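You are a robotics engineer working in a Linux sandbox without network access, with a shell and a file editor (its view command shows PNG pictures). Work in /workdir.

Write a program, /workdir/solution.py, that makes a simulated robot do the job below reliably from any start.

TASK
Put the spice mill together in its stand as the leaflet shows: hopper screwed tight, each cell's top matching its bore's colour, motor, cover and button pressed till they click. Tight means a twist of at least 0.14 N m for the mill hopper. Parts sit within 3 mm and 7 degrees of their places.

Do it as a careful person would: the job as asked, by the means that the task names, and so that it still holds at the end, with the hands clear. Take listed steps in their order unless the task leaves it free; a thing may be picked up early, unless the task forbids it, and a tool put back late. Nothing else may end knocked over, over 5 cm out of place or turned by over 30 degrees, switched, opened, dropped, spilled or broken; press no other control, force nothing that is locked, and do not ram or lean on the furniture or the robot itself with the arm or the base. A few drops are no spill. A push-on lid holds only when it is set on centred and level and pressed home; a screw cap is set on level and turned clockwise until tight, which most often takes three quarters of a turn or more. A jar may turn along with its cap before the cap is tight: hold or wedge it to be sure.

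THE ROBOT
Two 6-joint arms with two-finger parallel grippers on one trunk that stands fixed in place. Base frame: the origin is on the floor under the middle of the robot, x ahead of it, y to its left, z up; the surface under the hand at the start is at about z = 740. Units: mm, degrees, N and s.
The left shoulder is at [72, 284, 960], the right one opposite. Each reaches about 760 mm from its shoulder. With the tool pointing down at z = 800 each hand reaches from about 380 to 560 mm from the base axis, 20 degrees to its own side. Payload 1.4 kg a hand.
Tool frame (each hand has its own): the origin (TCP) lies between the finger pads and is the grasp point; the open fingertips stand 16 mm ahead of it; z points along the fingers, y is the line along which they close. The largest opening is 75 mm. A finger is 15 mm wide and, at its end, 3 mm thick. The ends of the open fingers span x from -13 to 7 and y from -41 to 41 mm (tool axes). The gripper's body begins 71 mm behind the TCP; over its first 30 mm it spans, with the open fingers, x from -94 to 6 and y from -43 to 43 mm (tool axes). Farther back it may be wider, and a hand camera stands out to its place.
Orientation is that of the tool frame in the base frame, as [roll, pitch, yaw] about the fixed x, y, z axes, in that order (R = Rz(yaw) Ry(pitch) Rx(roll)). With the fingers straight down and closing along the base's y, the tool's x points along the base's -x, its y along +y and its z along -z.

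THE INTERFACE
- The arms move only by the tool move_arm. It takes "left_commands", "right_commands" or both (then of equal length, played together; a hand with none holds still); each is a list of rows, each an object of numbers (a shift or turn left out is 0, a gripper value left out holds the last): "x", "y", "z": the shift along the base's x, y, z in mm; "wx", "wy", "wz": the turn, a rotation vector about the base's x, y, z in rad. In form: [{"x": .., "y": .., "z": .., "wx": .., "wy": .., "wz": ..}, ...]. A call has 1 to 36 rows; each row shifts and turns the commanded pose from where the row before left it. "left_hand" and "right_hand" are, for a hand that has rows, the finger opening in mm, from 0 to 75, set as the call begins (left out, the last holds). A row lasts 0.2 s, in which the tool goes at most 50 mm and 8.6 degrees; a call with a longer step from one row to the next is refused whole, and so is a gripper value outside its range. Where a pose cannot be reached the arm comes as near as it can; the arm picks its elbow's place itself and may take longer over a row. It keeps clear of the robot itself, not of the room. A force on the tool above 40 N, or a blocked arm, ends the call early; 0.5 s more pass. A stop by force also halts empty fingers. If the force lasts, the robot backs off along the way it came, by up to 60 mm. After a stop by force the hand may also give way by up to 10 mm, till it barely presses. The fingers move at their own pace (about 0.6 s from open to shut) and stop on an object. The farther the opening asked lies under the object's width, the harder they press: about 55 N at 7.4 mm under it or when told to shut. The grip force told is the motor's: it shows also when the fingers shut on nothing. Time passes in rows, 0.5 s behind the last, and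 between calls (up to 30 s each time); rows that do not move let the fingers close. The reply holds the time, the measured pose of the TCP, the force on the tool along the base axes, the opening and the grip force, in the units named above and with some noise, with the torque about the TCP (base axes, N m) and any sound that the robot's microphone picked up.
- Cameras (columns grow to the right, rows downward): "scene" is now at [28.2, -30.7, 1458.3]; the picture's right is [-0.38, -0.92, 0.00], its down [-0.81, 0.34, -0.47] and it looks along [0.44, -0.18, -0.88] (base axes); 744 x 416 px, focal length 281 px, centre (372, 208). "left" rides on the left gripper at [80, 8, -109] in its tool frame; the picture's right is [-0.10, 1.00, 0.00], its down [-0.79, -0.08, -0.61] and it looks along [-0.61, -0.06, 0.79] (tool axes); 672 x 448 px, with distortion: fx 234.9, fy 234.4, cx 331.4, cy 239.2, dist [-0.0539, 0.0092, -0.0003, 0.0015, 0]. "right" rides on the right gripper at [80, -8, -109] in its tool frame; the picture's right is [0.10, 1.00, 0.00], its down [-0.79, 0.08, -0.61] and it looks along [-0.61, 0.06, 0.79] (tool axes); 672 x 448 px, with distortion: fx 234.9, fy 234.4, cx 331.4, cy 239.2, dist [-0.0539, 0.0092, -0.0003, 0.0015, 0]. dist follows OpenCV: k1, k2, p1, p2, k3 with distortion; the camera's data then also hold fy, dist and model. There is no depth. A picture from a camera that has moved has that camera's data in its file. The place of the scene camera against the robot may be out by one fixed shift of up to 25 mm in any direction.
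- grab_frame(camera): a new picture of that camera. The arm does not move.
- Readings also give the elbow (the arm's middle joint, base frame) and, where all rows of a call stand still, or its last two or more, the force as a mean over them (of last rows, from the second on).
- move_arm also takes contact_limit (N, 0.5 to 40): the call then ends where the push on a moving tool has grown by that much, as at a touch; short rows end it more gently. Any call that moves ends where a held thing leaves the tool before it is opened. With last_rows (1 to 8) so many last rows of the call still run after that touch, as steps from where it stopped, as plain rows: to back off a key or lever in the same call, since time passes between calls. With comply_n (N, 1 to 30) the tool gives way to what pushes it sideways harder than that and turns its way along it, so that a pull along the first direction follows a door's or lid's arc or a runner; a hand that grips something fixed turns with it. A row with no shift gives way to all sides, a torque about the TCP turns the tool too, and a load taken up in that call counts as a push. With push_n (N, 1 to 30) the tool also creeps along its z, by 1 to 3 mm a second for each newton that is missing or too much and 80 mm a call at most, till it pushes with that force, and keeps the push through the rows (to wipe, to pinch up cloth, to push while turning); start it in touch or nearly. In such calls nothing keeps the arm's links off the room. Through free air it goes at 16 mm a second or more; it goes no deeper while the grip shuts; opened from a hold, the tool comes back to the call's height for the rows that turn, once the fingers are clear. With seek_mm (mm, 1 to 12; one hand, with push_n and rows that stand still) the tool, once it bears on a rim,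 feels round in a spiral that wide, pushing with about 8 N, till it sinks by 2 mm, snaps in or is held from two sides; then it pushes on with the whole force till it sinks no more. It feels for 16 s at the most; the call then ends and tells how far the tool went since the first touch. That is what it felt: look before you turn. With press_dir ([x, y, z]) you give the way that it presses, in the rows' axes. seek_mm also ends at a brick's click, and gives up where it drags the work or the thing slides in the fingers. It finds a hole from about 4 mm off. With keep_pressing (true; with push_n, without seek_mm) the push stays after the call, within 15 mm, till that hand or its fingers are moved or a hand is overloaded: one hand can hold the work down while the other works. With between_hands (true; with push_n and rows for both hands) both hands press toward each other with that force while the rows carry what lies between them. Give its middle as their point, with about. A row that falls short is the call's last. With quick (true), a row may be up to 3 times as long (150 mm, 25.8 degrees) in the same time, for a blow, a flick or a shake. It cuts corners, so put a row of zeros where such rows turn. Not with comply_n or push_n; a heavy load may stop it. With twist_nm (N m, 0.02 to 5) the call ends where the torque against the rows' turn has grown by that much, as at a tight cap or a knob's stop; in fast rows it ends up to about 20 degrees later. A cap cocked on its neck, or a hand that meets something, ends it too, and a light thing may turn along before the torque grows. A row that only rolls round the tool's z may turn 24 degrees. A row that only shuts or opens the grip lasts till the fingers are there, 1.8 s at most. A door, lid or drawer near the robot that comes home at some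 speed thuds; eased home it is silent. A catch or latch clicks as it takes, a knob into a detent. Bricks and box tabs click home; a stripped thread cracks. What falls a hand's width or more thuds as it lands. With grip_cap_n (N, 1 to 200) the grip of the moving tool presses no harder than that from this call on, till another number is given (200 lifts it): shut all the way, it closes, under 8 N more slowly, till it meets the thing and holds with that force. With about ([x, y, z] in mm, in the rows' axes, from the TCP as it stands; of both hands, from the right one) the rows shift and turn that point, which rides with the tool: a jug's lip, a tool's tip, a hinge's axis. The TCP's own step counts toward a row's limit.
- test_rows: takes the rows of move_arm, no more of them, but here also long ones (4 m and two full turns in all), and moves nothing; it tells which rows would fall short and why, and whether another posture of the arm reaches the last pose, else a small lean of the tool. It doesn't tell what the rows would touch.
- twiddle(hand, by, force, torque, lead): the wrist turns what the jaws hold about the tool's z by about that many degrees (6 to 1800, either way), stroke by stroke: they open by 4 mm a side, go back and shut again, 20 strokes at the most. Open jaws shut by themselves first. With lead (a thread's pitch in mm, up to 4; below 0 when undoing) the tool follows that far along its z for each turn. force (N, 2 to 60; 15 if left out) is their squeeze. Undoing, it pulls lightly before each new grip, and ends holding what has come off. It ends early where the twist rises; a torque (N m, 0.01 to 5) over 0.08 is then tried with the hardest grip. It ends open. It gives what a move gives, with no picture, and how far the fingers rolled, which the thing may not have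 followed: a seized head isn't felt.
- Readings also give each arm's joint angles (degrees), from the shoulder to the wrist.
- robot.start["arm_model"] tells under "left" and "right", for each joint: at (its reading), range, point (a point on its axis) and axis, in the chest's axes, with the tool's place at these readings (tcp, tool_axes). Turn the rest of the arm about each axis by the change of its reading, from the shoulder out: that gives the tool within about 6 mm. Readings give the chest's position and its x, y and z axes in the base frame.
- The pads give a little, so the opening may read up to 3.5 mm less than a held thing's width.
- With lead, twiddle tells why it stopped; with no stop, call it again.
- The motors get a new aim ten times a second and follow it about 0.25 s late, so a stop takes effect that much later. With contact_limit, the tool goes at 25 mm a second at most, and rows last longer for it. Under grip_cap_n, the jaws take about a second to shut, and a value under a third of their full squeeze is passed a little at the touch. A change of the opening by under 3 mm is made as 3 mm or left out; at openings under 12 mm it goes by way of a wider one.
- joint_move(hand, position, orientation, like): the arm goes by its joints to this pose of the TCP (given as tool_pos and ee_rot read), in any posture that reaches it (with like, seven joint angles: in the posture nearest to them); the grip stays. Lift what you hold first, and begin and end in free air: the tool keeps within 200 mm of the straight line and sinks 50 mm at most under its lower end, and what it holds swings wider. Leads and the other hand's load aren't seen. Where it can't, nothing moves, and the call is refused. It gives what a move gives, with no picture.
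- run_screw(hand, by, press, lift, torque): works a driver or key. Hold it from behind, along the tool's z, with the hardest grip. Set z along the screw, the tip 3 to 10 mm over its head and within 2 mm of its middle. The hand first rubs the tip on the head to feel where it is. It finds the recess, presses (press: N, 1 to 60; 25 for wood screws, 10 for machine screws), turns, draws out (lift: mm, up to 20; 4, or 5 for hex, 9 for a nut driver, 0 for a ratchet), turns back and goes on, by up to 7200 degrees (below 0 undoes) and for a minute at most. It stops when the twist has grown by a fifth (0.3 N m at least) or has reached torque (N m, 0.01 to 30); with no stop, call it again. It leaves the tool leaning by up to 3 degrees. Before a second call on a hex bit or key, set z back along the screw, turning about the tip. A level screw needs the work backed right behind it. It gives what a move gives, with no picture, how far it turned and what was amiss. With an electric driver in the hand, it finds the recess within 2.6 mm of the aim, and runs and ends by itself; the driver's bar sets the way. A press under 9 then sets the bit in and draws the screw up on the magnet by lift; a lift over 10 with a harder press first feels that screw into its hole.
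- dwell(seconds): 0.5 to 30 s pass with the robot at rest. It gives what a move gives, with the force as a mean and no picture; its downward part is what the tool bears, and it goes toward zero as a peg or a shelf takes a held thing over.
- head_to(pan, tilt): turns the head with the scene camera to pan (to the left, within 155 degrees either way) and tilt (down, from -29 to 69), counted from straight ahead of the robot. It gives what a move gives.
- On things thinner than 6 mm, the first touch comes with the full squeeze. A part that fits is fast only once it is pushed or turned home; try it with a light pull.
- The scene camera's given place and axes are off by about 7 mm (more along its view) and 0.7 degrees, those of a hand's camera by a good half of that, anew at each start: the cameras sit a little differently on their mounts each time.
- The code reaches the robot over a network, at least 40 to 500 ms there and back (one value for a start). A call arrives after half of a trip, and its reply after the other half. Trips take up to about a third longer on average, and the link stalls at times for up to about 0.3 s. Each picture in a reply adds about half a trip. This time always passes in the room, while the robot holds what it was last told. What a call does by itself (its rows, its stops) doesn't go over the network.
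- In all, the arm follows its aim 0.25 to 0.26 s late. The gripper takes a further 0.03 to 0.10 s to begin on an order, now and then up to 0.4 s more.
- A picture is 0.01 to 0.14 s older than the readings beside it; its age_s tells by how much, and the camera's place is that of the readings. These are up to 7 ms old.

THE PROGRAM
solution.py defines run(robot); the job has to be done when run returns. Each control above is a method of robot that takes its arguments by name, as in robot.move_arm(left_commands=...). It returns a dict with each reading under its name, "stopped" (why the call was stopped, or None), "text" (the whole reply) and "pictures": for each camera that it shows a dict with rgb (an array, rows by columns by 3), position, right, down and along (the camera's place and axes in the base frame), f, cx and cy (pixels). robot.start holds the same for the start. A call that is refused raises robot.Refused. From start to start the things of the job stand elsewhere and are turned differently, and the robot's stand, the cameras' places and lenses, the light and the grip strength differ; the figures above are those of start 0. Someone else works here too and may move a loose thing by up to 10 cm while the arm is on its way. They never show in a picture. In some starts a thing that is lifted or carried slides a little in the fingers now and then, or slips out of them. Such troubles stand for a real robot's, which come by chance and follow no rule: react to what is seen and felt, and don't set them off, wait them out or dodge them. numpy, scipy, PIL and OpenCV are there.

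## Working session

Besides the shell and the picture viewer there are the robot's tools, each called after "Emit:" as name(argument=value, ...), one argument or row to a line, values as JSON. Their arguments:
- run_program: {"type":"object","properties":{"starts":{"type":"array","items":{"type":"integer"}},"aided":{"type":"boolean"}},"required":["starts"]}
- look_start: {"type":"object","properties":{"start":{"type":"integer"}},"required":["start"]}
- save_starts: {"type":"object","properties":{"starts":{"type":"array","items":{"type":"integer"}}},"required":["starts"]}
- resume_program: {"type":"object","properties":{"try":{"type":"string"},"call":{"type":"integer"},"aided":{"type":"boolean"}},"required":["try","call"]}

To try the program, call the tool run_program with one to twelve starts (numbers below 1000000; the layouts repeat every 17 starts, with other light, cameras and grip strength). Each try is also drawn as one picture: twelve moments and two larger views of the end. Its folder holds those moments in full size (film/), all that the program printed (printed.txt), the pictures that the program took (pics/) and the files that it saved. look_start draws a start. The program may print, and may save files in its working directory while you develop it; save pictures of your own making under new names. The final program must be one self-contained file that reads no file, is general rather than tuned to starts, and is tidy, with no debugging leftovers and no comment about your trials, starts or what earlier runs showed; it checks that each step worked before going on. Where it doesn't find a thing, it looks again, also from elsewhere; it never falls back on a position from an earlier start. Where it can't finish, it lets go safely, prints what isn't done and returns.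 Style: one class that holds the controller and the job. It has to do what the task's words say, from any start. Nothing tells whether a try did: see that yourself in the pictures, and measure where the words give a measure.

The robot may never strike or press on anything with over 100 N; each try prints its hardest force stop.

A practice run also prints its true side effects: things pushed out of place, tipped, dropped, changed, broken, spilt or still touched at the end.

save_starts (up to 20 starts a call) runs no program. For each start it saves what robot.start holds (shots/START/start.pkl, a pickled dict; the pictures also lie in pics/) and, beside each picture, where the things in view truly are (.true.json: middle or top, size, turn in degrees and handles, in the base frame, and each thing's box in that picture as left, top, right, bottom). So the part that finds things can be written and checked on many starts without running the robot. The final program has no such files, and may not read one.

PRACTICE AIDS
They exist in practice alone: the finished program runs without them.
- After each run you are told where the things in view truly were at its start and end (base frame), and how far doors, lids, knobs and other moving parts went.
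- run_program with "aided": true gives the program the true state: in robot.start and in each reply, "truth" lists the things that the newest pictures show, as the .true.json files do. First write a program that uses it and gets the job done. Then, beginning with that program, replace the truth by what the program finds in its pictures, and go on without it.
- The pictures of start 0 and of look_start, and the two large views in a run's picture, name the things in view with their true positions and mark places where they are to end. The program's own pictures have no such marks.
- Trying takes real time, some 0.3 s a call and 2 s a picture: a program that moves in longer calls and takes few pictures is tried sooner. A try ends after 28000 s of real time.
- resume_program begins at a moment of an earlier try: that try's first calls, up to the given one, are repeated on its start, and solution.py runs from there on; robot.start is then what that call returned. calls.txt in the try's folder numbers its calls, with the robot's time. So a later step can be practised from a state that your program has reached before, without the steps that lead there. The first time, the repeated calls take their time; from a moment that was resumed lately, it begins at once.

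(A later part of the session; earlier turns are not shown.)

```bash
cd /workdir; cat src/d_plan.py
```

```text
# ---------------------------------------------------------------- bulk and grasps

# Balls (x, y, z, radius) that cover the links, each in the frame of its joint, and the gripper in the tool frame.
ARM = {1: np.array([[0, 0, 190, 50], [0, 0, 264, 50]]),
       2: np.array([[-15 * step, 0, 61 * step, 50] for step in (1, 2, 3, 4)]),
       3: np.array([[0, 0, 74, 45], [-45, 0, 74, 34], [-75, 0, 74, 34]]),
       4: np.array([[0, 35, 0, 45]])}
GRIPPER = np.array(
    [[x, y, -85, 21] for x in (-78, -44, -10) for y in (-28, 0, 28)]
    + [[-44, 0, z, 38] for z in (-120, -150)] + [[10, 0, -115, 15], [45, 0, -115, 15], [84, 0, -115, 21]], float)
ANCHOR = np.array([0.0, 0, 8])                  # the point between the pads that is put on a part's axis
WALL = 37                                       # radius of the middle of the stand's wall
GRIP_HEIGHT = {"stand": 18, "foot": 29, "cone": 51, "hopper": 23, "motor": 38, "cell": 43, "cover": 48, "button": 0}
WIDTH = {"stand": 22, "foot": 51, "cone": 12, "hopper": 50, "motor": 44.4, "cell": 14, "cover": 51, "button": 24}
OPENING = {"stand": 38, "foot": 75, "cone": 40, "hopper": 75, "motor": 72, "cell": 30, "cover": 75, "button": 50}


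def hand_balls(gap, load=None):
    """Balls (x, y, z, radius) in the tool frame that cover the hand and its load, a (name, pose) pair."""
    balls = [GRIPPER]
    for side in (-1, 1):
        back, heel, tip, edge, waist, knuckle, root, far = finger(gap, side)
        for ends in ((heel, back), (tip, edge), (edge, waist), (waist, knuckle), (back, far),
                     (heel + [0, 3 * side, 0], (root + far) / 2)):
            balls.append(np.c_[np.linspace(*ends, 5), np.zeros(5)])
    if load:
        balls.append(np.pad(apply(load[1], rims(load[0])), ((0, 0), (0, 1))))
    return np.vstack(balls)


def arm_balls(hand, joints, carried):
    """Centres and radii of balls that cover an arm and the balls it carries, for a stack of joint angles."""
    frames = chain(hand, joints)
    sets = [*ARM.items(), (6, carried)]
    return (np.concatenate([apply(frames[:, link], balls[:, :3]) for link, balls in sets], 1),
            np.concatenate([balls[:, 3] for _, balls in sets]))


def distance_to_body(points):
    """Signed distance of points from the table and the robot's base plate, shoulders and neck."""
    x, y, z = np.moveaxis(points, -1, 0)
    return np.minimum.reduce([z - TABLE + 2, np.maximum(z - 858, x - 168), np.hypot(x, y) - 45,
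                              np.maximum(np.hypot(x - SHOULDER[0], abs(y) + SHOULDER[1]) - 75, z - 1000)])


def distance_to(name, pose, points):
    """Signed distance of points from the cylinder round a part."""
    local = apply(inv(pose), points)
    out = np.hypot(local[..., 0], local[..., 1]) - RADIUS[kind(name)]
    over = np.maximum(-local[..., 2], local[..., 2] - BULK[kind(name)])
    return np.hypot(np.maximum(out, 0), np.maximum(over, 0)) + np.minimum(np.maximum(out, over), 0)


def backed(tool, distance):
    """The tool drawn back and up from a grasp, within the plane of its pads."""
    across, along = tool[..., :3, 1], tool[..., :3, 2]
    result = np.array(tool)
    result[..., :3, 3] += distance * unit(unit(UP - across * across[..., 2:]) - along)
    return result


def grasp(name, pose, height, yaw, pitch, lean=0, side=0):
    """The tool pose that holds a part at a height on its axis, raised till the tips clear what it rests on."""
    part = kind(name)
    floor = TABLE + (12 if part == "stand" else REST + 1 if on_rest(name, pose) else 1)
    plane = frame(apply(pose, [0, 0, height])) @ turn(z=yaw) @ shift(y=side) @ turn(x=lean)
    tool = plane @ turn(y=180 - pitch) @ frame(-ANCHOR)
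    tips = apply(tool, np.vstack([finger(OPENING[part], way)[:4] for way in (-1, 1)]))
    return frame(plane[:3, 2] * max(floor - tips[:, 2].min(), 0) / plane[2, 2]) @ tool


def grip_height(name, pose, end_up):
    """Where on its axis a part in a pose is held, if its top (end_up 1) or its bottom (-1) is to point up."""
    part = kind(name)
    height = GRIP_HEIGHT[part] if end_up > 0 else HEIGHT[part] - GRIP_HEIGHT[part]
    if lying(pose):
        return HEIGHT[part] / 2 if part == "button" or on_rest(name, pose) else height
    return height if pose[2, 2] * end_up > 0 else HEIGHT[part] - height


def attitude(pose, end_up):
    """0 if a part stands as it has to in the end, 1 if it lies, 2 if it stands on its head."""
    return 1 if lying(pose) else 0 if pose[2, 2] * end_up > 0 else 2


def grasps(name, pose, end_up):
    """Tool poses that would hold a part where it rests, and what speaks against each."""
    part, yaw = kind(name), heading(pose[:3, 2])
    if on_rest(name, pose):
        ways = [(yaw + flip, pitch, 0, 0) for flip in (0, 180) for pitch in (0, 10, 20, 30)]
    elif lying(pose):
        ways = [(yaw + flip, pitch, lean, 0) for flip in (0, 180) for pitch in (-40, *range(-30, 41, 10), 45, 50)
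                for lean in (range(-32, 33, 8) if RADIUS[part] > 10 and part != "cone" else (0,))]
    else:
        ways = [(yaw, pitch, 0, side) for yaw in range(0, 360, 10)
                for pitch in (-40, -20, 0, 10, 20, 30, 38, 45, 50, 55, 60)
                for side in ((-WALL, WALL) if part == "stand" else (0,))]
    return (np.array([grasp(name, pose, grip_height(name, pose, end_up), *way) for way in ways]),
            np.array([(pitch / 40) ** 2 + (lean / 20) ** 2 for _, pitch, lean, _ in ways]))


def landings(name, place):
    """Tool poses that set a part, held as place, down at the origin: one for each attitude that the hand can give it."""
    upright, balls, tools = np.degrees(np.arctan2(-place[0, 2], -place[2, 2])), hand_balls(OPENING[kind(name)]), []
    for exact in (upright + np.arange(4) * 90 + 180) % 360 - 180:
        if -52 < exact < 60:
            tool = pointing((0, 0, 0), 0, np.clip(exact, -42, 50))
            rise = -lowest(name, tool @ place)
            drop = max(1 - rise - (apply(tool, balls[:, :3])[:, 2] - balls[:, 3]).min(), 0)
            tools += [shift(*-middle(name, tool @ place)[:2], rise + drop) @ tool] * int(drop < 8)
    return tools


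def squeezed(name, place):
    """A part's pose in the tool frame once the pads have centred it."""
    if kind(name) == "stand":
        return place
    centre, axis = middle(name, place), place[:3, 2]
    return moved(place, np.r_[0, -centre[1], 0, swing(axis, unit(axis * [1, 0, 1]))], centre)
```

```bash
cd /workdir; sed -n 1,480p src/e_job.py
```

```text
# ---------------------------------------------------------------- the job

STEPS = ("stand", "foot", "cone", "hopper", "motor", "cell0", "cell1", "cell2", "cell3", "cover", "button")
# Heights of a part's lower end over the table: where it ends, where it is let go, and where it enters.
SEAT = {"stand": 0, "foot": 8, "cone": 20, "hopper": 44, "motor": 77, "cell0": 105, "cell1": 105, "cell2": 101,
        "cell3": 101, "cover": 88, "button": 162}
LET_GO = {"foot": 8, "cone": 20, "hopper": 49, "motor": 78, "cell": 125, "cover": 89, "button": 164}
MOUTH = {"foot": 22, "cone": 52, "hopper": 52, "motor": 85, "cell": 135, "cover": 135, "button": 170}
PLAY = {"foot": 1.3, "cone": 1.3, "hopper": 0.9, "motor": 1.0, "cell": 0.7, "cover": 0.9, "button": 0.8}
BENEATH = {"foot": ["stand"], "cone": ["foot", "stand"], "hopper": ["foot", "cone", "stand"],
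           "motor": ["hopper", "foot", "cone", "stand"], "cell": ["motor"], "cover": ["motor"], "button": ["cover"]}
LONG = ("cell", "cover")                        # these go from lying on the table straight to their seats
CLICKS = ("motor", "cover", "button")
TIGHT = 0.22                                    # N m, with a margin over the twist that is asked
TRIES = 14                                      # how often a step is begun at most
DETOUR = 8                                      # the cost of setting a part aside and taking it anew

OTHER = {"left": "right", "right": "left"}
PARK = {hand: MIRROR[hand] @ pointing((130, -540, 1020), -75) @ MIRROR[hand] for hand in HANDS}
LOOKOUTS = [shift(*SHOULDER[:2]) @ turn(z=yaw) @ pointing((reach, 0, height), 0, pitch)
            for yaw, reach, height, pitch in ((25, 340, 990, 5), (55, 340, 990, 5), (-10, 340, 990, 5),
                                              (-40, 340, 990, 5), (40, 330, 900, -15), (-15, 280, 900, -15))]
STILL = {"x": 0.0}
DRIFT = np.diag([0] * 6 + [1.5, 1.5, 1.5, 0.3, 0.3, 0.3]) ** 2     # change of an arm's error over 100 mm
# How unsure the pose of a part is, in shift and turn.
SEEN = np.array([3, 3, 0.5, 0.3, 0.3, 3])
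PUT_DOWN = np.array([5, 5, 0.5, 0.3, 0.3, 5])
SURVEYED = np.array([10, 10, 0.5, 0.3, 0.3, 10])
ASKEW = np.array([6, 6, 8, 10, 10, 5])
FALLEN = np.array([10, 10, 1, 3, 3, 12])


def end_up(name):
    """Whether a part ends with its top up (1) or down (-1)."""
    return -1 if name in ("cell2", "cell3") else 1


def nearer(pose):
    return "left" if pose[1, 3] > 0 else "right"


def bearing(hand, point):
    return heading(point - apply(MIRROR[hand], SHOULDER))


class MillJob:
    """Builds the mill. A step that goes wrong raises RuntimeError and is tried again from what is then seen."""

    def __init__(self, robot):
        self.robot, self.state = robot, robot.start
        self.random = np.random.default_rng(0)
        self.error = {hand: np.zeros(12) for hand in HANDS}
        self.doubt = {hand: np.diag([0.5, 0.8, 0.8, 2, 1.3, 2, 4, 4, 5, 0.5, 0.5, 0.5]) ** 2 for hand in HANDS}
        self.last_look = {hand: self.read(hand) for hand in HANDS}
        self.load = dict.fromkeys(HANDS)
        self.told, self.mount = {}, {}
        for hand in HANDS:
            picture = robot.start["pictures"][hand]
            self.told[hand] = inv(self.read(hand)) @ camera_pose(picture)
            self.mount[hand] = calibrate(make_view(picture, self.told[hand]), self.gap(hand))[0]
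        self.things, self.unsure, self.built, self.clicked = {}, {}, [], False
        self.lost, self.refuted, self.fallen, self.failures = dict.fromkeys(STEPS), [], set(), 0
        self.scene_shift, self.sightings, self.fixes = np.zeros(3), {}, []
        self.scene = self.first_scene = None
        self.space, self.room = GRID[..., 2] - TABLE - 140, None

    # ------------------------------------------------------------ readings

    def listen(self, reply):
        self.clicked |= "snap" in (reply.get("heard") or "")
        return reply

    def picture(self, camera):
        return self.listen(self.robot.grab_frame(camera=camera))["pictures"][camera]

    def read(self, hand):
        return euler(self.state[hand + "_tool_pos"], self.state[hand + "_ee_rot"])

    def gap(self, hand):
        return self.state[hand + "_finger_gap"]

    def actual(self, hand, reading=None):
        """Where the tool truly is at a reading, as far as the pictures have told."""
        reading = self.read(hand) if reading is None else reading
        return moved(reading, error_map(hand, reading) @ self.error[hand])

    def reading(self, hand, tool):
        """What the arm has to read for the tool to be truly at a pose."""
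        rough = moved(tool, -error_map(hand, tool) @ self.error[hand])
        return moved(tool, -error_map(hand, rough) @ self.error[hand])

    def held(self, hand):
        return self.actual(hand) @ self.load[hand][1]

    # ------------------------------------------------------------ moving

    def play(self, hand, readings, rest=0, **options):
        """Lead the arm through these readings; tells why it was stopped, if it was."""
        steps = [offset(one, other) for one, other in zip([self.read(hand), *readings], readings)]
        rows = [dict(zip(("x", "y", "z", "wx", "wy", "wz"), np.r_[step[:3], np.radians(step[3:])].tolist()))
                for step in steps] + [STILL] * rest
        for first in range(0, len(rows), 36):
            self.state = self.listen(self.robot.move_arm(**{hand + "_commands": rows[first:first + 36]}, **options))
            stopped = self.state["stopped"]
            if self.load[hand]:
                if "left the tool" in (stopped or "") or self.gap(hand) < WIDTH[kind(self.load[hand][0])] - 4.5:
                    self.note_slip(hand)
            if stopped:
                return stopped
        return None

    def note_slip(self, hand):
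        """The held part is gone: into its seat if it was over that, else to some place on the table."""
        name = self.load[hand][0]
        pose, self.load[hand] = self.held(hand), None
        self.fallen.add(name)
        if self.over_stand(name, pose, 25):
            self.mount_part(name)
        else:
            self.lost[name] = middle(name, pose)
        raise RuntimeError(f"the {kind(name)} slipped out of the fingers")

    def straight(self, hand, start, goal, pace):
        """Readings on the straight way between two, pace mm apart at most."""
        step = offset(start, goal)
        bend = abs(joints_for(hand, goal) - joints_for(hand, start)).max()
        count = int(max(norm(step[:3]) / pace, norm(step[3:]) / 5, bend / 4)) + 1
        return [moved(start, step * share / count) for share in range(1, count + 1)]

    def line(self, hand, *tools, pace=15.0, rest=0, **options):
        """Move the tool straight to one pose after another."""
        corners = [self.read(hand)] + [self.reading(hand, tool) for tool in tools]
        readings = [pose for ends in zip(corners, corners[1:]) for pose in self.straight(hand, *ends, pace)]
        return self.play(hand, readings, rest, **options)

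    def settle(self, hand, tool, within):
        """Repeat a small move till the tool has come to rest right over a pose."""
        for _ in range(5):
            if norm(offset(self.actual(hand), tool)[:2]) > within:
                self.line(hand, tool)

    def grip(self, hand, opening):
        self.play(hand, [], 1, **{hand + "_hand": float(opening)})

    def lower(self, hand, depth, force=4.0):
        """Go straight down till a touch, by depth at most; tells how far the tool went."""
        start = self.read(hand)
        self.play(hand, self.straight(hand, start, shift(z=-depth) @ start, 1.5), 1, contact_limit=force)
        return start[2, 3] - self.read(hand)[2, 3]

    def clearance(self, hand, joints, carried, skip=()):
        """The least distance of an arm and the balls it carries from everything else, for a stack of joints."""
        centres, radii = arm_balls(hand, joints, carried)
        foreign = ndimage.map_coordinates(self.space, np.moveaxis(centres - GRID[0, 0, 0], -1, 0) / 10, order=1,
                                          mode="nearest")
        room = np.minimum(distance_to_body(centres), foreign)
        for name, pose in self.things.items():
            if name not in skip:
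                room = np.minimum(room, distance_to(name, pose, centres))
        other = OTHER[hand]
        spots, sizes = arm_balls(other, joints_for(other, self.actual(other))[None],
                                 hand_balls(self.gap(other), self.load[other]))
        box = centres.min((0, 1)) - 150, centres.max((0, 1)) + 150
        for spot, size in zip(spots[0], sizes):
            if (box[0] < spot).all() and (spot < box[1]).all():
                room = np.minimum(room, norm(centres - spot, axis=-1) - size - 10)
        return (room - radii).min(1)

    def travel(self, hand, tool, rest=0, **options):
        """Take the arm through free air to a pose."""
        ends = joints_for(hand, np.array([self.actual(hand), tool]))
        carried = hand_balls(self.gap(hand), self.load[hand])
        tight = self.clearance(hand, ends, carried) - 2
        if tight[1] < -2:
            raise RuntimeError(f"no room for the {hand} arm")

        def fill(corners, degrees):
            return np.vstack([np.linspace(one, other, int(abs(other - one).max() / degrees) + 2)[1:]
                              for one, other in zip(corners, corners[1:])])

        def margin(corners):
            path = fill(corners, 2.5)
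            away = abs(path[:, None] - ends).max(2)
            return (self.clearance(hand, path, carried) - np.minimum((tight + 0.7 * away).min(1), 30)).min()

        routes = [ends]
        for _ in range(400):
            shares = np.sort(self.random.uniform(-0.1, 1.1, self.random.integers(1, 3)))[:, None]
            raised = self.random.normal([0, -1, 0.4, 0.3, 0, 0], [0.4, 0.6, 0.8, 0.8, 0.5, 0.5], (len(shares), 6))
            via = ends[0] + shares * (ends[1] - ends[0]) + raised * self.random.uniform(5, 40)
            routes.append([ends[0], *np.clip(via, LOWEST + 15, HIGHEST - 15), ends[1]])
        routes.sort(key=lambda corners: norm(np.diff(corners, axis=0), axis=1).sum())
        route = next((corners for corners in routes if margin(corners) >= 0), None)
        if route is None:
            self.line(hand, shift(z=40) @ self.actual(hand), pace=6, contact_limit=10)
            raise RuntimeError(f"no free way for the {hand} arm")
        path = fill(route, 0.5)
        poses, readings, last = self.reading(hand, tool_at(hand, path)), [self.read(hand)], ends[0]
        for joints, pose in zip(path[:-1], poses):
            step = offset(readings[-1], pose)
            if norm(step[:3]) > 32 or norm(step[3:]) > 6.5 or abs(joints - last).max() > 5.5:
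                readings.append(pose)
                last = joints
        stopped = self.play(hand, readings[1:] + [poses[-1]], rest, **options)
        if stopped or norm(offset(self.read(hand), poses[-1])[:3]) > 40:
            raise RuntimeError(f"the {hand} arm did not get where it was sent")

    def park(self, hand):
        if norm(self.read(hand)[:3, 3] - PARK[hand][:3, 3]) > 50:
            self.travel(hand, PARK[hand], **({} if self.load[hand] else {hand + "_hand": 75.0}))

    # ------------------------------------------------------------ looking over the table

    def with_part(self, name):
        """A part and all that stands on it."""
        return self.built if name in self.built else [name]

    def group(self, name):
        return [(kind(other), inv(self.things[name]) @ self.things[other] if other != name else np.eye(4))
                for other in self.with_part(name)]

    def put(self, name, pose, doubt):
        """Note where a part, with all that stands on it, has been found."""
        for other, (_, place) in zip(self.with_part(name), self.group(name)):
            self.things[other], self.unsure[other] = pose @ place, doubt
        self.lost.pop(name, None)
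        self.sightings.pop(name, None)

    def lose(self, name):
        """Note that a part is not where it was thought to be."""
        self.lost[name] = middle(name, self.things[name])
        self.sightings.pop(name, None)
        if name not in self.built:
            del self.things[name]

    def refute(self, name):
        """Note that a part is not where it seemed to be, so that this place is doubted from now on."""
        self.refuted.append((kind(name), self.things[name]))
        self.lose(name)

    def rough(self, name):
        """Whether a part's pose is known only from afar."""
        return self.unsure[name][0] >= SURVEYED[0]

    def mount_part(self, name):
        """Note that a part has been let go over its seat."""
        self.things[name] = self.seat(name, SEAT[name] if kind(name) == "cell" else LET_GO[name])
        self.unsure[name] = self.unsure["stand"]
        self.built.append(name)

    def over_stand(self, name, pose, within=45):
        return bool(self.built) and norm((middle(name, pose) - self.things["stand"][:3, 3])[:2]) < within

    def cover(self, view, name, margin):
        """The pixels of a part and of all that stands on it."""
        return np.any([silhouette(view, other, self.things[other], margin) for other in self.with_part(name)], 0)

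    def candidates(self, view, difference, name):
        """Poses in which a view may show a part, with their merits."""
        part, group = kind(name), self.group(name)
        if name not in self.lost:
            pose = self.things[name]
            return [rated(view, group, score, frame(way) @ pose)
                    for score, way in likeness(view, difference, [(part, pose)], 12)[:1]]
        last, scene = self.lost[name], self.scene_view(self.scene)
        usual = attitudes("motor" if len(group) > 4 else part)
        hits = search(view, difference, group, usual)
        if last is not None and name not in self.built:
            hits += [(merit - 0.1 * (name not in self.fallen), pose)
                     for merit, pose in search(view, difference, group, upset(part))]

        def objection(pose):
            centre = middle(part, pose)
            doubt = sum(0.02 + 0.14 * (angle(pose[:3, 2], other[:3, 2]) < 30) for what, other in self.refuted
                        if what == part and norm(centre - middle(part, other)) < 30)
            if last is None:
                return doubt
            pixels = self.scene.novelty[silhouette(scene, part, pose, 1)]
            novelty = max(pixels.sum() / max(pixels.size, 1), -1 if name in self.fallen else 0)
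            return doubt + max(norm((centre - last)[:2]) - 150, 0) / 5000 - 0.18 * novelty

        return [(merit - objection(pose), pose) for merit, pose in hits]

    def detect(self, view, difference, names, leniency=0.0):
        """Search a view for parts, the likeliest first; the view turns blind where they are found."""
        hits, known = [], {}
        for name in names:
            key = kind(name) if name in self.lost and self.lost[name] is None else name
            known[key] = known[key] if key in known else self.candidates(view, difference, name)
            hits += [(merit, name, pose) for merit, pose in known[key] if merit > MERIT[kind(name)] - leniency]
        missing = list(names)
        for _, name, pose in sorted(hits, key=lambda hit: -hit[0]):
            mask = silhouette(view, name, pose, 1)
            if name in missing and mask.any() and view.blind[mask].mean() < 0.45:
                missing.remove(name)
                self.put(name, pose, FALLEN if name in self.fallen else SURVEYED)
                view.blind[self.cover(view, name, 1)] = 1
                if not view.lens.any():
                    self.sightings[name] = view.eye - self.scene_shift, unit(middle(name, pose) - view.eye)
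        for name in missing:
            if name not in self.lost:
                self.lose(name)

    def scene_view(self, scene):
        return make_view(scene.picture, frame(self.scene_shift) @ camera_pose(scene.picture))

    def survey(self, wanted):
        """With the arms out of the way, find the parts on the table and chart what else stands there."""
        for hand in HANDS:
            self.park(hand)
        scene = SimpleNamespace(picture=self.picture("scene"), clutter=False)
        view, earlier, first = self.scene_view(scene), self.scene or scene, self.first_scene or scene
        scene.difference, scene.free = contrast(view)
        changed = changes(self.scene_view(first), view)
        scene.novelty = 1.0 * (changed & ~scene.free) - (first.clutter & ~changed)
        self.scene, self.first_scene = scene, first
        changed = changes(self.scene_view(earlier), view)
        stirred = []
        for name, pose in self.things.items():
            mask = silhouette(view, name, pose, 1)
            if name in self.built or self.over_stand(name, pose) or changed[mask].sum() <= 0.08 * mask.sum():
                view.blind[mask] |= "stand" not in self.lost or name not in self.built
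            else:
                stirred.append(name)
        self.detect(view, scene.difference, stirred, 0.08)
        self.detect(view, scene.difference, [name for name, last in self.lost.items()
                                             if last is None or name == wanted or name in stirred])
        if wanted in self.lost:
            self.detect(view, scene.difference, [wanted], 0.1)
        self.redraw()
        scene.clutter = ~scene.free

    def redraw(self):
        """Chart all that the last survey showed and that is not known to be a part of the mill."""
        view = self.scene_view(self.scene)
        for name, pose in self.things.items():
            if name not in self.lost and not (name in self.fallen and self.rough(name)):
                self.scene.free |= silhouette(view, name, pose, 3)
        self.space, self.room = chart(view, self.scene.difference, self.scene.free)

    def correct_scene(self, name):
        """Use a part that a hand has just measured to learn where the scene camera truly is."""
        eye, ray = self.sightings.pop(name)
        self.fixes.append((np.eye(3) - np.outer(ray, ray), middle(name, self.things[name]) - eye))
        for _ in range(3):
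            weights = [1 / (1 + (norm(across @ (way - self.scene_shift)) / 12) ** 2) for across, way in self.fixes]
            self.scene_shift = np.linalg.solve(
                0.01 * np.eye(3) + sum(weight * across for weight, (across, _) in zip(weights, self.fixes)),
                sum(weight * across @ way for weight, (across, way) in zip(weights, self.fixes)))
        for other, (eye, ray) in self.sightings.items():
            start, centre = eye + self.scene_shift, middle(other, self.things[other])
            way = start + ray * (centre[2] - start[2]) / ray[2] - centre
            for member in self.with_part(other):
                self.things[member] = frame(way) @ self.things[member]
        self.redraw()

    def scan(self, view, name):
        """Search a hand camera's view for a lost part."""
        view = halved(view)
        difference = contrast(view)[0]
        for other, pose in self.things.items():
            if other not in self.lost and sees(view, middle(other, pose)):
                view.blind[silhouette(view, other, pose, 1)] = 1
        self.detect(view, difference, [name], 0.01 * min(self.failures, 8))

    def find(self, name):
        """Look for a part that is not where it was: from the head, then with the hands from several places."""
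        self.survey(name)
        last = self.lost.get(name)
        stations = [(hand, shift(*self.random.uniform(-30, 30, 2)) @ MIRROR[hand] @ tool @ MIRROR[hand])
                    for tool in LOOKOUTS for hand in HANDS]
        if last is not None:
            stations.sort(key=lambda station: norm(apply(station[1], [-100, 0, 200]) - last))
        for hand, tool in stations:
            if name in self.lost:
                self.park(OTHER[hand])
                if np.isfinite(self.strain(hand, tool[None], 75)[0]):
                    self.travel(hand, tool, 4)
                    self.scan(self.view(hand), name)
        if name in self.lost:
            self.lost[name] = np.array([450.0, 0, TABLE]) if last is None else last
            raise RuntimeError(f"the {kind(name)} is nowhere to be seen")
        self.redraw()

    # ------------------------------------------------------------ measuring with a hand's camera

    def view(self, hand):
        picture = self.picture(hand)
        reading = camera_pose(picture) @ inv(self.told[hand])
        gone = offset(self.last_look[hand], reading)
        self.doubt[hand] = self.doubt[hand] + DRIFT * min(0.15 + norm(gone[:3]) / 100 + norm(gone[3:]) / 30, 2)
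        self.last_look[hand] = reading
        view = make_view(picture, self.actual(hand, reading) @ self.mount[hand])
        for which, tool, margin in ((hand, self.actual(hand, reading), 2), (OTHER[hand], self.actual(OTHER[hand]), 5)):
            for corners in (finger(self.gap(which), -1), finger(self.gap(which), 1), PALM):
                if which == hand or sees(view, apply(tool, corners)).any():
                    hide(view, apply(tool, corners), margin)
        return view

    def bodies(self, but=()):
        """All parts that could hide something in a view."""
        poses = {**self.things, **{load[0]: self.held(hand) for hand, load in self.load.items() if load}}
        return [(kind(name), pose) for name, pose in poses.items() if name not in but]

    def locate(self, hand, view, names):
        """Find parts that stand together; corrects both their place and the arm's error. Tells whether it did."""
        guess = self.things[names[0]]
        group = [(kind(name), inv(guess) @ self.things[name]) for name in names]
        pivot = np.mean([middle(name, self.things[name]) for name in names], 0)
        lever = np.eye(6)
        lever[:3, 3:] = np.radians(np.cross(pivot - self.last_look[hand][:3, 3], np.eye(3)))
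        effect = -lever @ error_map(hand, self.last_look[hand])
        spread = effect @ self.doubt[hand] @ effect.T + np.diag(self.unsure[names[0]]) ** 2
        part, least, others = group[0][0], MATCH, self.bodies(names)
        if names[0] in self.built:
            pose, match, left, start = *fit(view, group, guess, spread, others), guess
        else:
            flips = part != "stand" and (lying(guess) or names[0] in self.fallen)
            pose, match, left, start = fit_loose(view, part, guess, spread, others, self.rough(names[0]), flips)
            least += 0.16 if part in ("cell", "button", "motor") else 0.1 if names[0] in self.fallen else 0.04
        if match < least:
            return False
        local = frame(apply(inv(start), pivot))
        gain = self.doubt[hand] @ effect.T @ inv(spread)
        self.error[hand] = self.error[hand] + gain @ offset(start @ local, pose @ local)
        self.doubt[hand] = self.doubt[hand] - gain @ (spread - left) @ gain.T
        camera = self.actual(hand, self.last_look[hand]) @ self.mount[hand]
        change = camera @ inv(view.pose) @ pose @ inv(guess)
        together = self.with_part(names[0])
        for name in together:
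            self.things[name] = change @ self.things[name]
            self.unsure[name] = SEEN if norm(pivot - view.eye) < 300 else SURVEYED
        view.pose, view.eye = camera, camera[:3, 3]
        if together[0] in self.sightings:
            self.correct_scene(together[0])
        return True

    def expect(self, hand, view, names):
        """Locate parts; if they are not about where they were, search the view, and else count them as lost."""
        if self.locate(hand, view, names):
            return
        name = self.with_part(names[0])[0]
        if not self.rough(names[0]):
            self.unsure[names[0]] = FALLEN if name in self.fallen else SURVEYED
            if self.locate(hand, view, names):
                return
        self.refute(name)
        if name not in self.built:
            self.scan(view, name)
            if name not in self.lost:
                if self.locate(hand, view, names):
                    return
                self.refute(name)
        raise RuntimeError(f"the {kind(name)} is not where it seemed to be")

    def study(self, name, hand):
        """Measure a part from close by with a hand's camera; tells whether that gets there."""
        self.park(OTHER[hand])
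        near = self.watch(hand, middle(name, self.things[name]) + [0, 0, 25], slant=32 if name == "stand" else 15)
        if near:
            self.expect(hand, self.view(hand), self.with_part(name))
            self.redraw()
        return near

    def check_load(self, hand, view):
        """Measure how the held part sits in the fingers."""
        name, place = self.load[hand]
        tool = view.pose @ inv(self.mount[hand])
        axes = np.kron(np.eye(2), tool[:3, :3])
        fits = [fit(view, [(kind(name), np.eye(4))], tool @ place, axes @ np.diag(doubt) ** 2 @ axes.T,
                    self.bodies([name])) for doubt in ([1.5, 0.7, 1.5, 0.5, 0.5, 0.5], [5, 0.7, 5, 1, 5, 1])]
        pose, match, _ = fits[int(fits[1][1] > fits[0][1] + 0.1)]
        if match >= MATCH:
            self.load[hand] = name, inv(tool) @ pose
        return match

    def compare(self, hand, eyes):
        """Measure the held part against its seat with these hands' cameras, the holding one last; gives those that saw it."""
```

```bash
cd /workdir; sed -n 481,968p src/e_job.py
```

```text
        name = self.load[hand][0]
        beneath = BENEATH[kind(name)]
        before = self.things[beneath[0]]
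        guess, weights, sums, saw = self.held(hand), np.zeros((6, 6)), np.zeros(6), []
        for eye in eyes:
            view = self.view(eye)
            if eye == hand:
                self.expect(hand, view, beneath)
            elif not self.locate(eye, view, beneath):
                continue
            change = self.things[beneath[0]] @ inv(before)
            start = self.held(hand) if eye == hand else change @ guess
            spread = np.diag([2, 2, 2, 1, 1, 1] if eye == hand else [3, 3, 3, 2, 2, 2]) ** 2.0
            pose, match, _ = fit(view, [(kind(name), np.eye(4))], start, spread, self.bodies([name]))
            if match >= 0.7 * MATCH:
                saw.append(eye)
                pose, ray = inv(change) @ pose, unit(lower_end(name, pose) - view.eye)
                weight = np.diag([1, 1, 1, 0.05, 0.05, 0.05]) + np.kron(np.diag([-0.99, 1]), np.outer(ray, ray))
                weights += weight
                sums += weight @ np.r_[lower_end(name, pose) - lower_end(name, guess), swing(guess[:3, 2], pose[:3, 2])]
        step = np.linalg.solve(weights + np.diag([0.03] * 3 + [0.2] * 3), sums)
        pose = self.things[beneath[0]] @ inv(before) @ moved(guess, step, lower_end(name, guess))
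        self.load[hand] = name, inv(self.actual(hand)) @ pose
        return saw

    # ------------------------------------------------------------ choosing poses

    def seat(self, name, height):
        """The pose of a part on the axis of its seat, with its lower end at a height over the table."""
        under = BENEATH[kind(name)][0]
        across = BORES[int(name[-1])] if kind(name) == "cell" else (0, 0)
        pose = self.things[under] @ shift(*across, height - SEAT[under])
        return pose if end_up(name) > 0 else pose @ shift(z=HEIGHT["cell"]) @ turn(x=180)

    def top(self):
        """The height of the stack over the table."""
        return max(SEAT[name] + HEIGHT[kind(name)] for name in self.built)

    def whim(self, count):
        """Random costs that grow with each failure, so that a step is not tried the same way again."""
        return self.random.uniform(0, 0.2 + min(self.failures, 4), count)

    def strain(self, hand, tools, gap, skip=(), lifts=(), wanted=12):
        """What speaks against each tool pose and the lifted ones; infinite where it can't be taken."""
        cost = (joints_for(hand, tools)[:, 5] / 150) ** 2
        worst, stages = np.zeros(len(tools)), [tools, *lifts]
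        for poses in stages:
            joints = joints_for(hand, self.reading(hand, poses))
            spare = np.minimum(joints - LOWEST, HIGHEST - joints).min(1)
            extra = (np.maximum(15 - spare, 0) / 8) ** 2 + (np.maximum(55 - joints[:, 2], 0) / 20) ** 2
            worst = np.maximum(worst, np.where(spare > 3, extra, np.inf))
        cost += worst
        worst = np.zeros(len(tools))
        for poses in stages:
            left = np.isfinite(cost + worst)
            if left.any():
                room = self.clearance(hand, joints_for(hand, poses[left]), hand_balls(gap), skip)
                extra = np.where(room > 0.5, (np.maximum(wanted - room, 0) / 8) ** 2, np.inf)
                worst[left] = np.maximum(worst[left], extra)
        return cost + worst

    def placings(self, hand, name, place, target):
        """Tool poses that put a part, held as place, on a target in any turn about the vertical, and their costs."""
        centre = frame(middle(name, target))
        tools = np.array([centre @ turn(z=yaw) @ inv(centre) @ target @ inv(place) for yaw in range(0, 360, 10)])
        pitch = np.degrees(np.arctan2(-tools[0, 2, 0], -tools[0, 2, 2]))
        if not -8 < pitch < 76:
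            return tools, np.full(len(tools), np.inf)
        rise = 40 if name == "stand" else self.top() + 25 - LET_GO[kind(name)]
        cost = self.strain(hand, tools, WIDTH[kind(name)] + 6, [name], [shift(z=rise) @ tools])
        return tools, cost + ((pitch - 40) / 35) ** 2 + self.whim(len(tools))

    def plan(self, name, target, hands=HANDS):
        """The hand and grasp by which a part is best taken to a target."""
        pose = self.things[name]
        now = attitude(pose, end_up(name))
        skip = [other for other in self.things
                if other == name or on_rest(name, pose) and on_rest(other, self.things[other])]
        tools, costs = grasps(name, pose, end_up(name))
        costs += self.whim(len(costs))
        options = []
        for hand in hands:
            cost = costs + self.strain(hand, tools, OPENING[kind(name)], skip, [backed(tools, 70)])
            options += [(cost[index], hand, index) for index in np.flatnonzero(np.isfinite(cost))]
        best, least = None, np.inf
        for cost, hand, index in sorted(options)[:150]:
            if cost < least:
                place = inv(tools[index]) @ pose
                stuck = now > (kind(name) in LONG) and all(attitude(tool @ place, end_up(name)) >= now
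                                                           for tool in landings(name, place))
                cost += min(self.placings(hand, name, place, target)[1].min(), DETOUR + 8 * stuck)
                if cost < least:
                    best, least = (hand, tools[index]), cost
        if not best:
            if not self.study(name, nearer(pose)):
                self.refute(name)
            raise RuntimeError(f"no way to grasp the {kind(name)}")
        return best

    def free_spots(self, skip=()):
        """Points on the table before the robot, and the room round each."""
        spots, room = GRID[14:46:2, ::2, 0].reshape(-1, 3), self.room[14:46:2, ::2].ravel()
        for name, pose in self.things.items():
            if name not in skip:
                room = np.minimum(room, distance_to(name, pose, spots + [0, 0, 10]))
        return spots, room

    def work_place(self):
        """Where both arms work best on the stand: its pose there, or None if it is well where it is."""
        spots, room = self.free_spots(["stand"])
        near, far = np.sort([norm(spots - apply(MIRROR[hand], SHOULDER), axis=1) ** 2 - (SHOULDER[2] - TABLE) ** 2
                             for hand in HANDS], 0) ** 0.5
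        cost = ((near - 360) / 30) ** 2 + (np.maximum(far - 430, 0) / 60) ** 2 + (np.maximum(130 - room, 0) / 35) ** 2
        cost += (np.maximum(330 - spots[:, 0], 0) / 25) ** 2 + 100 * (room < 68)
        if "stand" in self.things:
            if cost[norm(spots - self.things["stand"][:3, 3], axis=1).argmin()] < cost.min() + 1.5:
                return None
        return frame(spots[cost.argmin()])

    def watch(self, hand, point, along=None, slant=32):
        """Take a hand's camera to a new place close to a point, if given along a direction; tells whether it could."""
        ways = np.array([(yaw, pitch, distance) for yaw in range(0, 360, 10) for pitch in range(0, 51, 10)
                         for distance in (70, 90, 120, 160)])
        tools = np.array([pointing(point, yaw, pitch) @ frame(distance * unit(self.mount[hand][:3, 3]))
                          for yaw, pitch, distance in ways])
        eyes = (tools @ self.mount[hand])[:, :3, 3]
        cost = self.strain(hand, tools, 75, wanted=32) + ((ways[:, 1] - slant) / 20) ** 2 + ways[:, 2] / 35
        cost += 5 * (norm(eyes - (self.actual(hand) @ self.mount[hand])[:3, 3], axis=1) < 60)
        if along is not None:
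            cost += 8 * np.sin(np.radians(ways[:, 0] - heading(along))) ** 2
        loose = [(kind(name), pose) for name, pose in self.things.items() if name not in self.built + ["stand"]]
        for index in np.argsort(cost)[:20]:
            sight = point - eyes[index]
            if np.isfinite(cost[index]) and cast(loose, eyes[index], unit(sight)[None])[0][0] > norm(sight):
                self.travel(hand, tools[index], 3, **{hand + "_hand": 75.0})
                return True
        return False

    # ------------------------------------------------------------ handling

    def take(self, name, target):
        """Pick a part up, if possible so that it can go on to the target; gives the hand."""
        part = kind(name)
        if name in self.fallen and self.rough(name):
            first = nearer(self.things[name])
            if not any(self.study(name, hand) for hand in (first, OTHER[first])):
                self.refute(name)
                raise RuntimeError(f"the {part} is out of reach")
        hand, tool = self.plan(name, target)
        self.park(OTHER[hand])
        self.travel(hand, backed(tool, 70), 3, **{hand + "_hand": 75.0})
        self.expect(hand, self.view(hand), [name])
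        better = self.plan(name, target, [hand])[1]
        if norm(offset(tool, better)[3:]) > 15 or norm(offset(tool, better)[:3]) > 15:
            self.travel(hand, backed(better, 70))
        place = inv(better) @ self.things[name]
        self.line(hand, backed(better, 40), rest=3, **{hand + "_hand": float(OPENING[part])})
        self.expect(hand, self.view(hand), [name])
        tool = self.things[name] @ inv(place)
        if abs(offset(better, tool)).max() > 12:
            raise RuntimeError(f"the {part} is not quite where it seemed to be")
        self.line(hand, backed(tool, 22), rest=1)
        self.line(hand, tool, pace=5, rest=1, contact_limit=12)
        miss = offset(self.actual(hand), tool)[:3]
        if norm(miss) < 6:
            self.settle(hand, shift(z=max(-miss[2], 0)) @ tool, 1.3)
            self.grip(hand, 0)
        if norm(miss) >= 6 or not -3.5 < self.gap(hand) - WIDTH[part] < 1.5 + 4 * (part == "motor"):
            self.grip(hand, OPENING[part])
            self.line(hand, backed(tool, 70))
            self.unsure[name] = SURVEYED
            raise RuntimeError(f"the fingers did not close on the {part}")
        pose, self.clicked = self.things.pop(name), False
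        self.load[hand] = name, squeezed(name, inv(self.actual(hand)) @ pose)
        rise = self.top() + 10 - LET_GO[part] if self.over_stand(name, pose) else 15
        self.line(hand, shift(z=rise) @ self.actual(hand), pace=6)
        self.line(hand, backed(self.actual(hand), 45), rest=3)
        self.check_load(hand, self.view(hand))
        return hand

    def let_go(self, hand, pose):
        """Open the fingers and draw back from the part, which stays at a pose."""
        name = self.load[hand][0]
        self.things[name], self.load[hand] = pose, None
        self.unsure[name] = PUT_DOWN
        self.grip(hand, min(WIDTH[kind(name)] + (8 if kind(name) == "cell" else 18), 75))
        self.line(hand, backed(self.actual(hand), 20), pace=6)
        self.line(hand, backed(self.actual(hand), 50), rest=3, **{hand + "_hand": 75.0})

    def set_down(self, hand, tool):
        """Put the held part on the table, where the tool is at a pose."""
        name = self.load[hand][0]
        self.travel(hand, shift(z=40) @ tool)
        self.line(hand, shift(z=8) @ tool, rest=1)
        for _ in range(3):
            self.lower(hand, self.actual(hand)[2, 3] - tool[2, 3] + 7)
            if self.actual(hand)[2, 3] < tool[2, 3] + 4:
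                break
        self.let_go(hand, settled(name, self.held(hand)))

    def set_aside(self, hand):
        """Put the held part on a free spot, as nearly upright as can be, from which it can be taken further."""
        name, place = self.load[hand]
        part, sign = kind(name), end_up(name)
        spots, room = self.free_spots()
        roomy = np.flatnonzero(room > min(max(HEIGHT[part] / 2, RADIUS[part]) + 20, room.max() - 10))
        best, least = None, np.inf
        for tool in landings(name, place):
            chosen = self.random.choice(roomy, 1500)
            moves = np.array([frame(spots[index]) @ turn(z=self.random.uniform(0, 360)) for index in chosen])
            usable = slack(hand, moves @ tool) > 8
            chosen, moves, pose = chosen[usable], moves[usable], shift(z=TABLE) @ tool @ place
            if not usable.any():
                continue
            cost = (10 * (part == "cell"), 1 if part in LONG else 8, 30)[attitude(pose, sign)]
            cost += (np.maximum(90 - room[chosen], 0) / 40) ** 2
            cost += norm(moves[:, :2, 3] - self.actual(hand)[:2, 3], axis=1) / 300
            cost += self.strain(hand, moves @ tool, OPENING[part], lifts=[shift(z=45) @ moves @ tool])
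            if lying(pose):
                again = grasp(name, settled(name, pose), grip_height(name, pose, sign), heading(sign * pose[:3, 2]),
                              -30 if part in LONG else 45)
                again = moves @ shift(z=-TABLE) @ again
                cost += np.minimum(np.min([self.strain(taker, again, OPENING[part], lifts=[backed(again, 70)])
                                           + 0.5 * (taker != hand) for taker in HANDS], 0), 20)
            if cost.min() < least:
                best, least = moves[cost.argmin()] @ tool, cost.min()
        if best is None:
            raise RuntimeError(f"no place to set the {part} down")
        self.set_down(hand, best)

    def fetch(self, name, target):
        """Get a part into a hand so that it can go to a target; gives the hand and its pose there."""
        for _ in range(4):
            if name in self.lost:
                self.find(name)
            hand = next((hand for hand, load in self.load.items() if load), None) or self.take(name, target)
            self.park(OTHER[hand])
            tools, costs = self.placings(hand, name, self.load[hand][1], target)
            if costs.min() < DETOUR + 3:
                return hand, tools[costs.argmin()]
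            self.set_aside(hand)
        raise RuntimeError(f"the {kind(name)} can't be held as it has to be")

    def aligned(self, hand, pose):
        """The tool pose nearest to the present one that brings the held part to a pose, in any spin."""
        name, held = self.load[hand][0], self.held(hand)
        end = lower_end(name, held)
        return moved(self.actual(hand), np.r_[lower_end(name, pose) - end, swing(held[:3, 2], pose[:3, 2])], end)

    def hover(self, hand, height):
        """Bring the held part over its seat, with its lower end at a height."""
        now, tool = self.actual(hand), self.aligned(hand, self.seat(self.load[hand][0], height))
        rise = tool[2, 3] - now[2, 3]
        if abs(rise) > 4:
            self.line(hand, shift(z=rise) @ now if rise > 0 else shift(z=-rise) @ tool, tool, pace=5)
        else:
            self.line(hand, tool, pace=5)
        self.settle(hand, tool, 0.5)

    def insert(self, name):
        """Set a part on its seat; gives the hands whose cameras then look at it."""
        part = kind(name)
        hand, tool = self.fetch(name, self.seat(name, LET_GO[part]))
        self.travel(hand, shift(z=self.top() + 25 - LET_GO[part]) @ tool, 3)
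        view = self.view(hand)
        self.expect(hand, view, BENEATH[part])
        self.check_load(hand, view)
        height = max(self.top(), MOUTH[part]) + 6
        self.hover(hand, height)
        eyes, saw = [hand], []
        for attempt in range(12):
            if attempt == 6 or attempt < 3 and OTHER[hand] not in saw:
                if self.watch(OTHER[hand], lower_end(name, self.seat(name, MOUTH[part])), self.actual(hand)[:3, 1]):
                    eyes = [OTHER[hand], hand]
            saw = self.compare(hand, eyes)
            mouth = self.seat(name, MOUTH[part])
            miss = lower_end(name, self.held(hand)) - lower_end(name, mouth)
            tilt = angle(self.held(hand)[:3, 2], mouth[:3, 2])
            sure = saw == eyes or attempt > 1
            if sure and miss[2] < 9 and norm(miss[:2]) < PLAY[part] + 0.07 * attempt and tilt < 2.5:
                needed = MOUTH[part] + miss[2] - LET_GO[part]
                if self.sink(hand, needed, 0 if part == "cell" else 4) > needed - min(3, (needed - miss[2]) / 2):
                    break
            if norm(miss[:2]) < 2.5:
                height = MOUTH[part] + 4
            self.hover(hand, height)
        else:
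            self.hover(hand, self.top() + 25)
            self.set_aside(hand)
            self.fallen.add(name)
            self.unsure[name] = SURVEYED
            raise RuntimeError(f"the {part} does not go into its seat")
        self.mount_part(name)
        self.let_go(hand, self.things[name])
        return eyes

    def sink(self, hand, depth, beyond):
        """Lower the held part by a depth, and on till a touch by up to beyond; tells how far it went."""
        gone = 0
        for _ in range(4):
            step = self.lower(hand, depth + beyond - gone)
            gone += step
            if gone > depth - 2 or step < 1.5:
                break
        return gone

    def standing_out(self, hand, name):
        """Look at a part on the stack: how far it stands above its place, or None if it is not seen in line."""
        view = self.view(hand)
        self.expect(hand, view, [other for other in self.built if other != name])
        found = fit_seated(view, kind(name), self.things[name], self.bodies([name]))
        if found is None:
            return None
        if name == "motor":
            self.things[name] = self.things[name] @ turn(z=heading((inv(self.things[name]) @ found)[:3, 0]))
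        return (lower_end(name, found) - lower_end(name, self.seat(name, SEAT[name])))[2]

    def inspect(self, name, eyes, allowed):
        """Look at a part on the stack with these hands, then from new places, till it is seen low enough."""
        heights, first = [], nearer(self.things["stand"])
        for index, hand in enumerate([*eyes, first, OTHER[first]]):
            if index >= len(eyes):
                self.park(OTHER[hand])
                if kind(name) == "cell":
                    self.watch(hand, middle(name, self.things[name]) + [0, 0, 20], slant=5)
                else:
                    self.watch(hand, middle(name, self.things[name]))
            proud = self.standing_out(hand, name)
            if proud is not None and proud < allowed:
                return proud
            heights += [] if proud is None else [proud]
        return min(heights, default=np.inf)

    def check_seat(self, name, eyes):
        """Make sure that a part that was let go sits in its seat; else it counts as loose again."""
        cell = kind(name) == "cell"
        allowed = 2.5 + (0 if cell else LET_GO[name] - SEAT[name]) + 2 * (name in CLICKS)
        proud = self.inspect(name, eyes, allowed)
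        if cell and allowed <= proud < np.inf:
            proud = self.inspect(name, [self.press(name, proud, 18)], allowed)
        if proud < allowed:
            return
        self.built.remove(name)
        self.fallen.add(name)
        self.unsure[name], hand = ASKEW, OTHER[nearer(self.things["stand"])]
        if cell or not self.locate(hand, self.view(hand), [name]):
            self.lose(name)
        raise RuntimeError(f"the {kind(name)} does not sit in its seat")

    # ------------------------------------------------------------ fastening

    def press(self, name, proud, force):
        """Press a part down with the fingertips, harder and harder till it clicks; gives the hand."""
        for hand in HANDS:
            if norm(self.read(hand)[:2, 3] - self.things["stand"][:2, 3]) < 250:
                self.park(hand)

        def poses(hand, above):
            spot = lower_end(name, self.seat(name, SEAT[name] + proud + BULK[kind(name)] + above))
            return np.array([pointing(spot, bearing(hand, spot), pitch) @ shift(z=-16) for pitch in range(2, 23, 4)])

        costs = {hand: self.strain(hand, poses(hand, 0), 0, self.built, [poses(hand, 25)]) + np.arange(6) ** 2 / 3
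                 for hand in HANDS}
        hand = min(HANDS, key=lambda hand: costs[hand].min())
        choice = costs[hand].argmin()
        self.travel(hand, poses(hand, 25)[choice], 3)
        self.expect(hand, self.view(hand), self.built)
        self.line(hand, poses(hand, 14)[choice], rest=2, **{hand + "_hand": 22.0 if name == "cover" else 0.0})
        self.line(hand, poses(hand, 5)[choice], rest=1)
        self.lower(hand, 11 + proud)
        for push in range(6, force + 1, 6):
            if not self.clicked:
                self.play(hand, [], 5 + 3 * min(self.failures, 3), push_n=push, press_dir=[0, 0, -1])
        self.play(hand, [], 3, push_n=1, press_dir=[0, 0, -1])
        self.line(hand, shift(z=40) @ self.actual(hand), pace=6)
        self.line(hand, self.actual(hand), rest=3, **{hand + "_hand": 75.0})
        return hand

    def snap(self, name):
        """Press a part till it clicks."""
        if not self.clicked:
            self.press(name, LET_GO[name] - SEAT[name], 30)
        if not self.clicked:
            raise RuntimeError(f"the {name} did not click")
        self.things[name] = shift(z=SEAT[name] - LET_GO[name]) @ self.things[name]

    def over_hopper(self, hand, yaw, height=76):
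        spot = self.things["foot"][:3, 3] + [0, 0, height - SEAT["foot"]]
        return pointing(spot, bearing(hand, spot) + yaw)

    def stroke(self, hand, way, push):
        """Give the hopper half a turn, clockwise (way 1) or back (-1); tells whether it came tight."""
        self.line(hand, self.over_hopper(hand, 90 * way), pace=6, rest=1)
        self.line(hand, self.over_hopper(hand, 90 * way), rest=1)
        self.grip(hand, 0)
        if abs(self.gap(hand) + 1 - WIDTH["hopper"]) > 3:
            self.grip(hand, 75)
            self.line(hand, shift(z=55) @ self.actual(hand))
            raise RuntimeError("the fingers did not close on the hopper")
        turns = [self.reading(hand, self.over_hopper(hand, way * (90 - 7.5 * row))) for row in range(25)]
        turns = [frame(self.read(hand)[:3, 3] - turns[0][:3, 3]) @ pose for pose in turns[1:]]
        tight = "torque grew" in (self.play(hand, turns, push_n=push, twist_nm=TIGHT if way > 0 else 1) or "")
        if tight and way > 0:
            self.play(hand, [self.read(hand) @ turn(z=2 * row) for row in range(1, 6)], 3, push_n=16)
        self.play(hand, [], 4, push_n=1)
        self.grip(hand, 72)
        return tight

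    def screw(self, way):
        """Screw the hopper tight (way 1) or loose (-1), pressing it down so that the foot does not turn along."""
        for hand in HANDS:
            self.park(hand)
        hand = min(HANDS, key=lambda hand: self.strain(
            hand, np.array([self.over_hopper(hand, yaw) for yaw in (-90, -45, 0, 45, 90)]), 75, self.built).max())
        self.travel(hand, self.over_hopper(hand, 0, 130), 3)
        self.expect(hand, self.view(hand), ["stand", "foot"])
        self.line(hand, self.over_hopper(hand, 90 * way, 125), self.over_hopper(hand, 90 * way, 100), rest=1)
        tight = any(self.stroke(hand, way, push) for push in ([12] * 5 + [18] * 4 if way > 0 else [18, 8, 4]))
        self.line(hand, shift(z=55) @ self.actual(hand), rest=1)
        return tight

    def tighten(self):
        """Screw the hopper home; if it jams before that, undo it for a new start."""
        if not self.screw(1):
            raise RuntimeError("the hopper does not come tight")
        self.things["hopper"] = self.seat("hopper", SEAT["hopper"])
        if self.inspect("hopper", [], 2.5) >= 2.5:
            self.screw(-1)
            raise RuntimeError("the hopper jams before it is home")

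    # ------------------------------------------------------------ the steps

    def place_stand(self):
        """Bring the stand to where both arms can work on it, and have each arm's camera measure it."""
        if "stand" in self.sightings:
            self.unsure["stand"] = SURVEYED * [2.2, 2.2, 1, 1, 1, 1]
            self.study("stand", nearer(self.things["stand"]))
        target = self.work_place()
        if target is not None:
            hand, tool = self.fetch("stand", target)
            self.set_down(hand, tool)
            self.expect(hand, self.view(hand), ["stand"])
        for hand in HANDS:
            self.study("stand", hand)
        self.built.append("stand")

    def do(self, name):
        """One step of the leaflet, from wherever an earlier attempt has left it."""
        if "stand" in self.lost:
            self.find("stand")
        elif name not in [*self.lost, *self.built] and not any(self.load.values()):
            self.survey(name)
        if name == "stand":
            self.place_stand()
            return
        self.check_seat(name, [] if name in self.built else self.insert(name))
        if name == "hopper":
            self.tighten()
        elif name in CLICKS:
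            self.snap(name)

    def withdraw(self):
        """Put down what is still held and take both arms out of the way."""
        for hand in HANDS:
            if self.load[hand]:
                self.set_aside(hand)
        for hand in HANDS:
            self.park(hand)

    def attempt(self, action, *arguments):
        """Begin an action again and again till it works; tells whether it did."""
        for failures in range(TRIES):
            self.failures = failures
            try:
                action(*arguments)
                return True
            except (RuntimeError, self.robot.Refused) as trouble:
                print(f"Trouble: {trouble}.")
        return False

    def run(self):
        for index, name in enumerate(STEPS):
            if not self.attempt(self.do, name):
                print("Not done:", ", ".join(STEPS[index:]))
                break
        else:
            print("The mill is put together.")
        self.attempt(self.withdraw)
```

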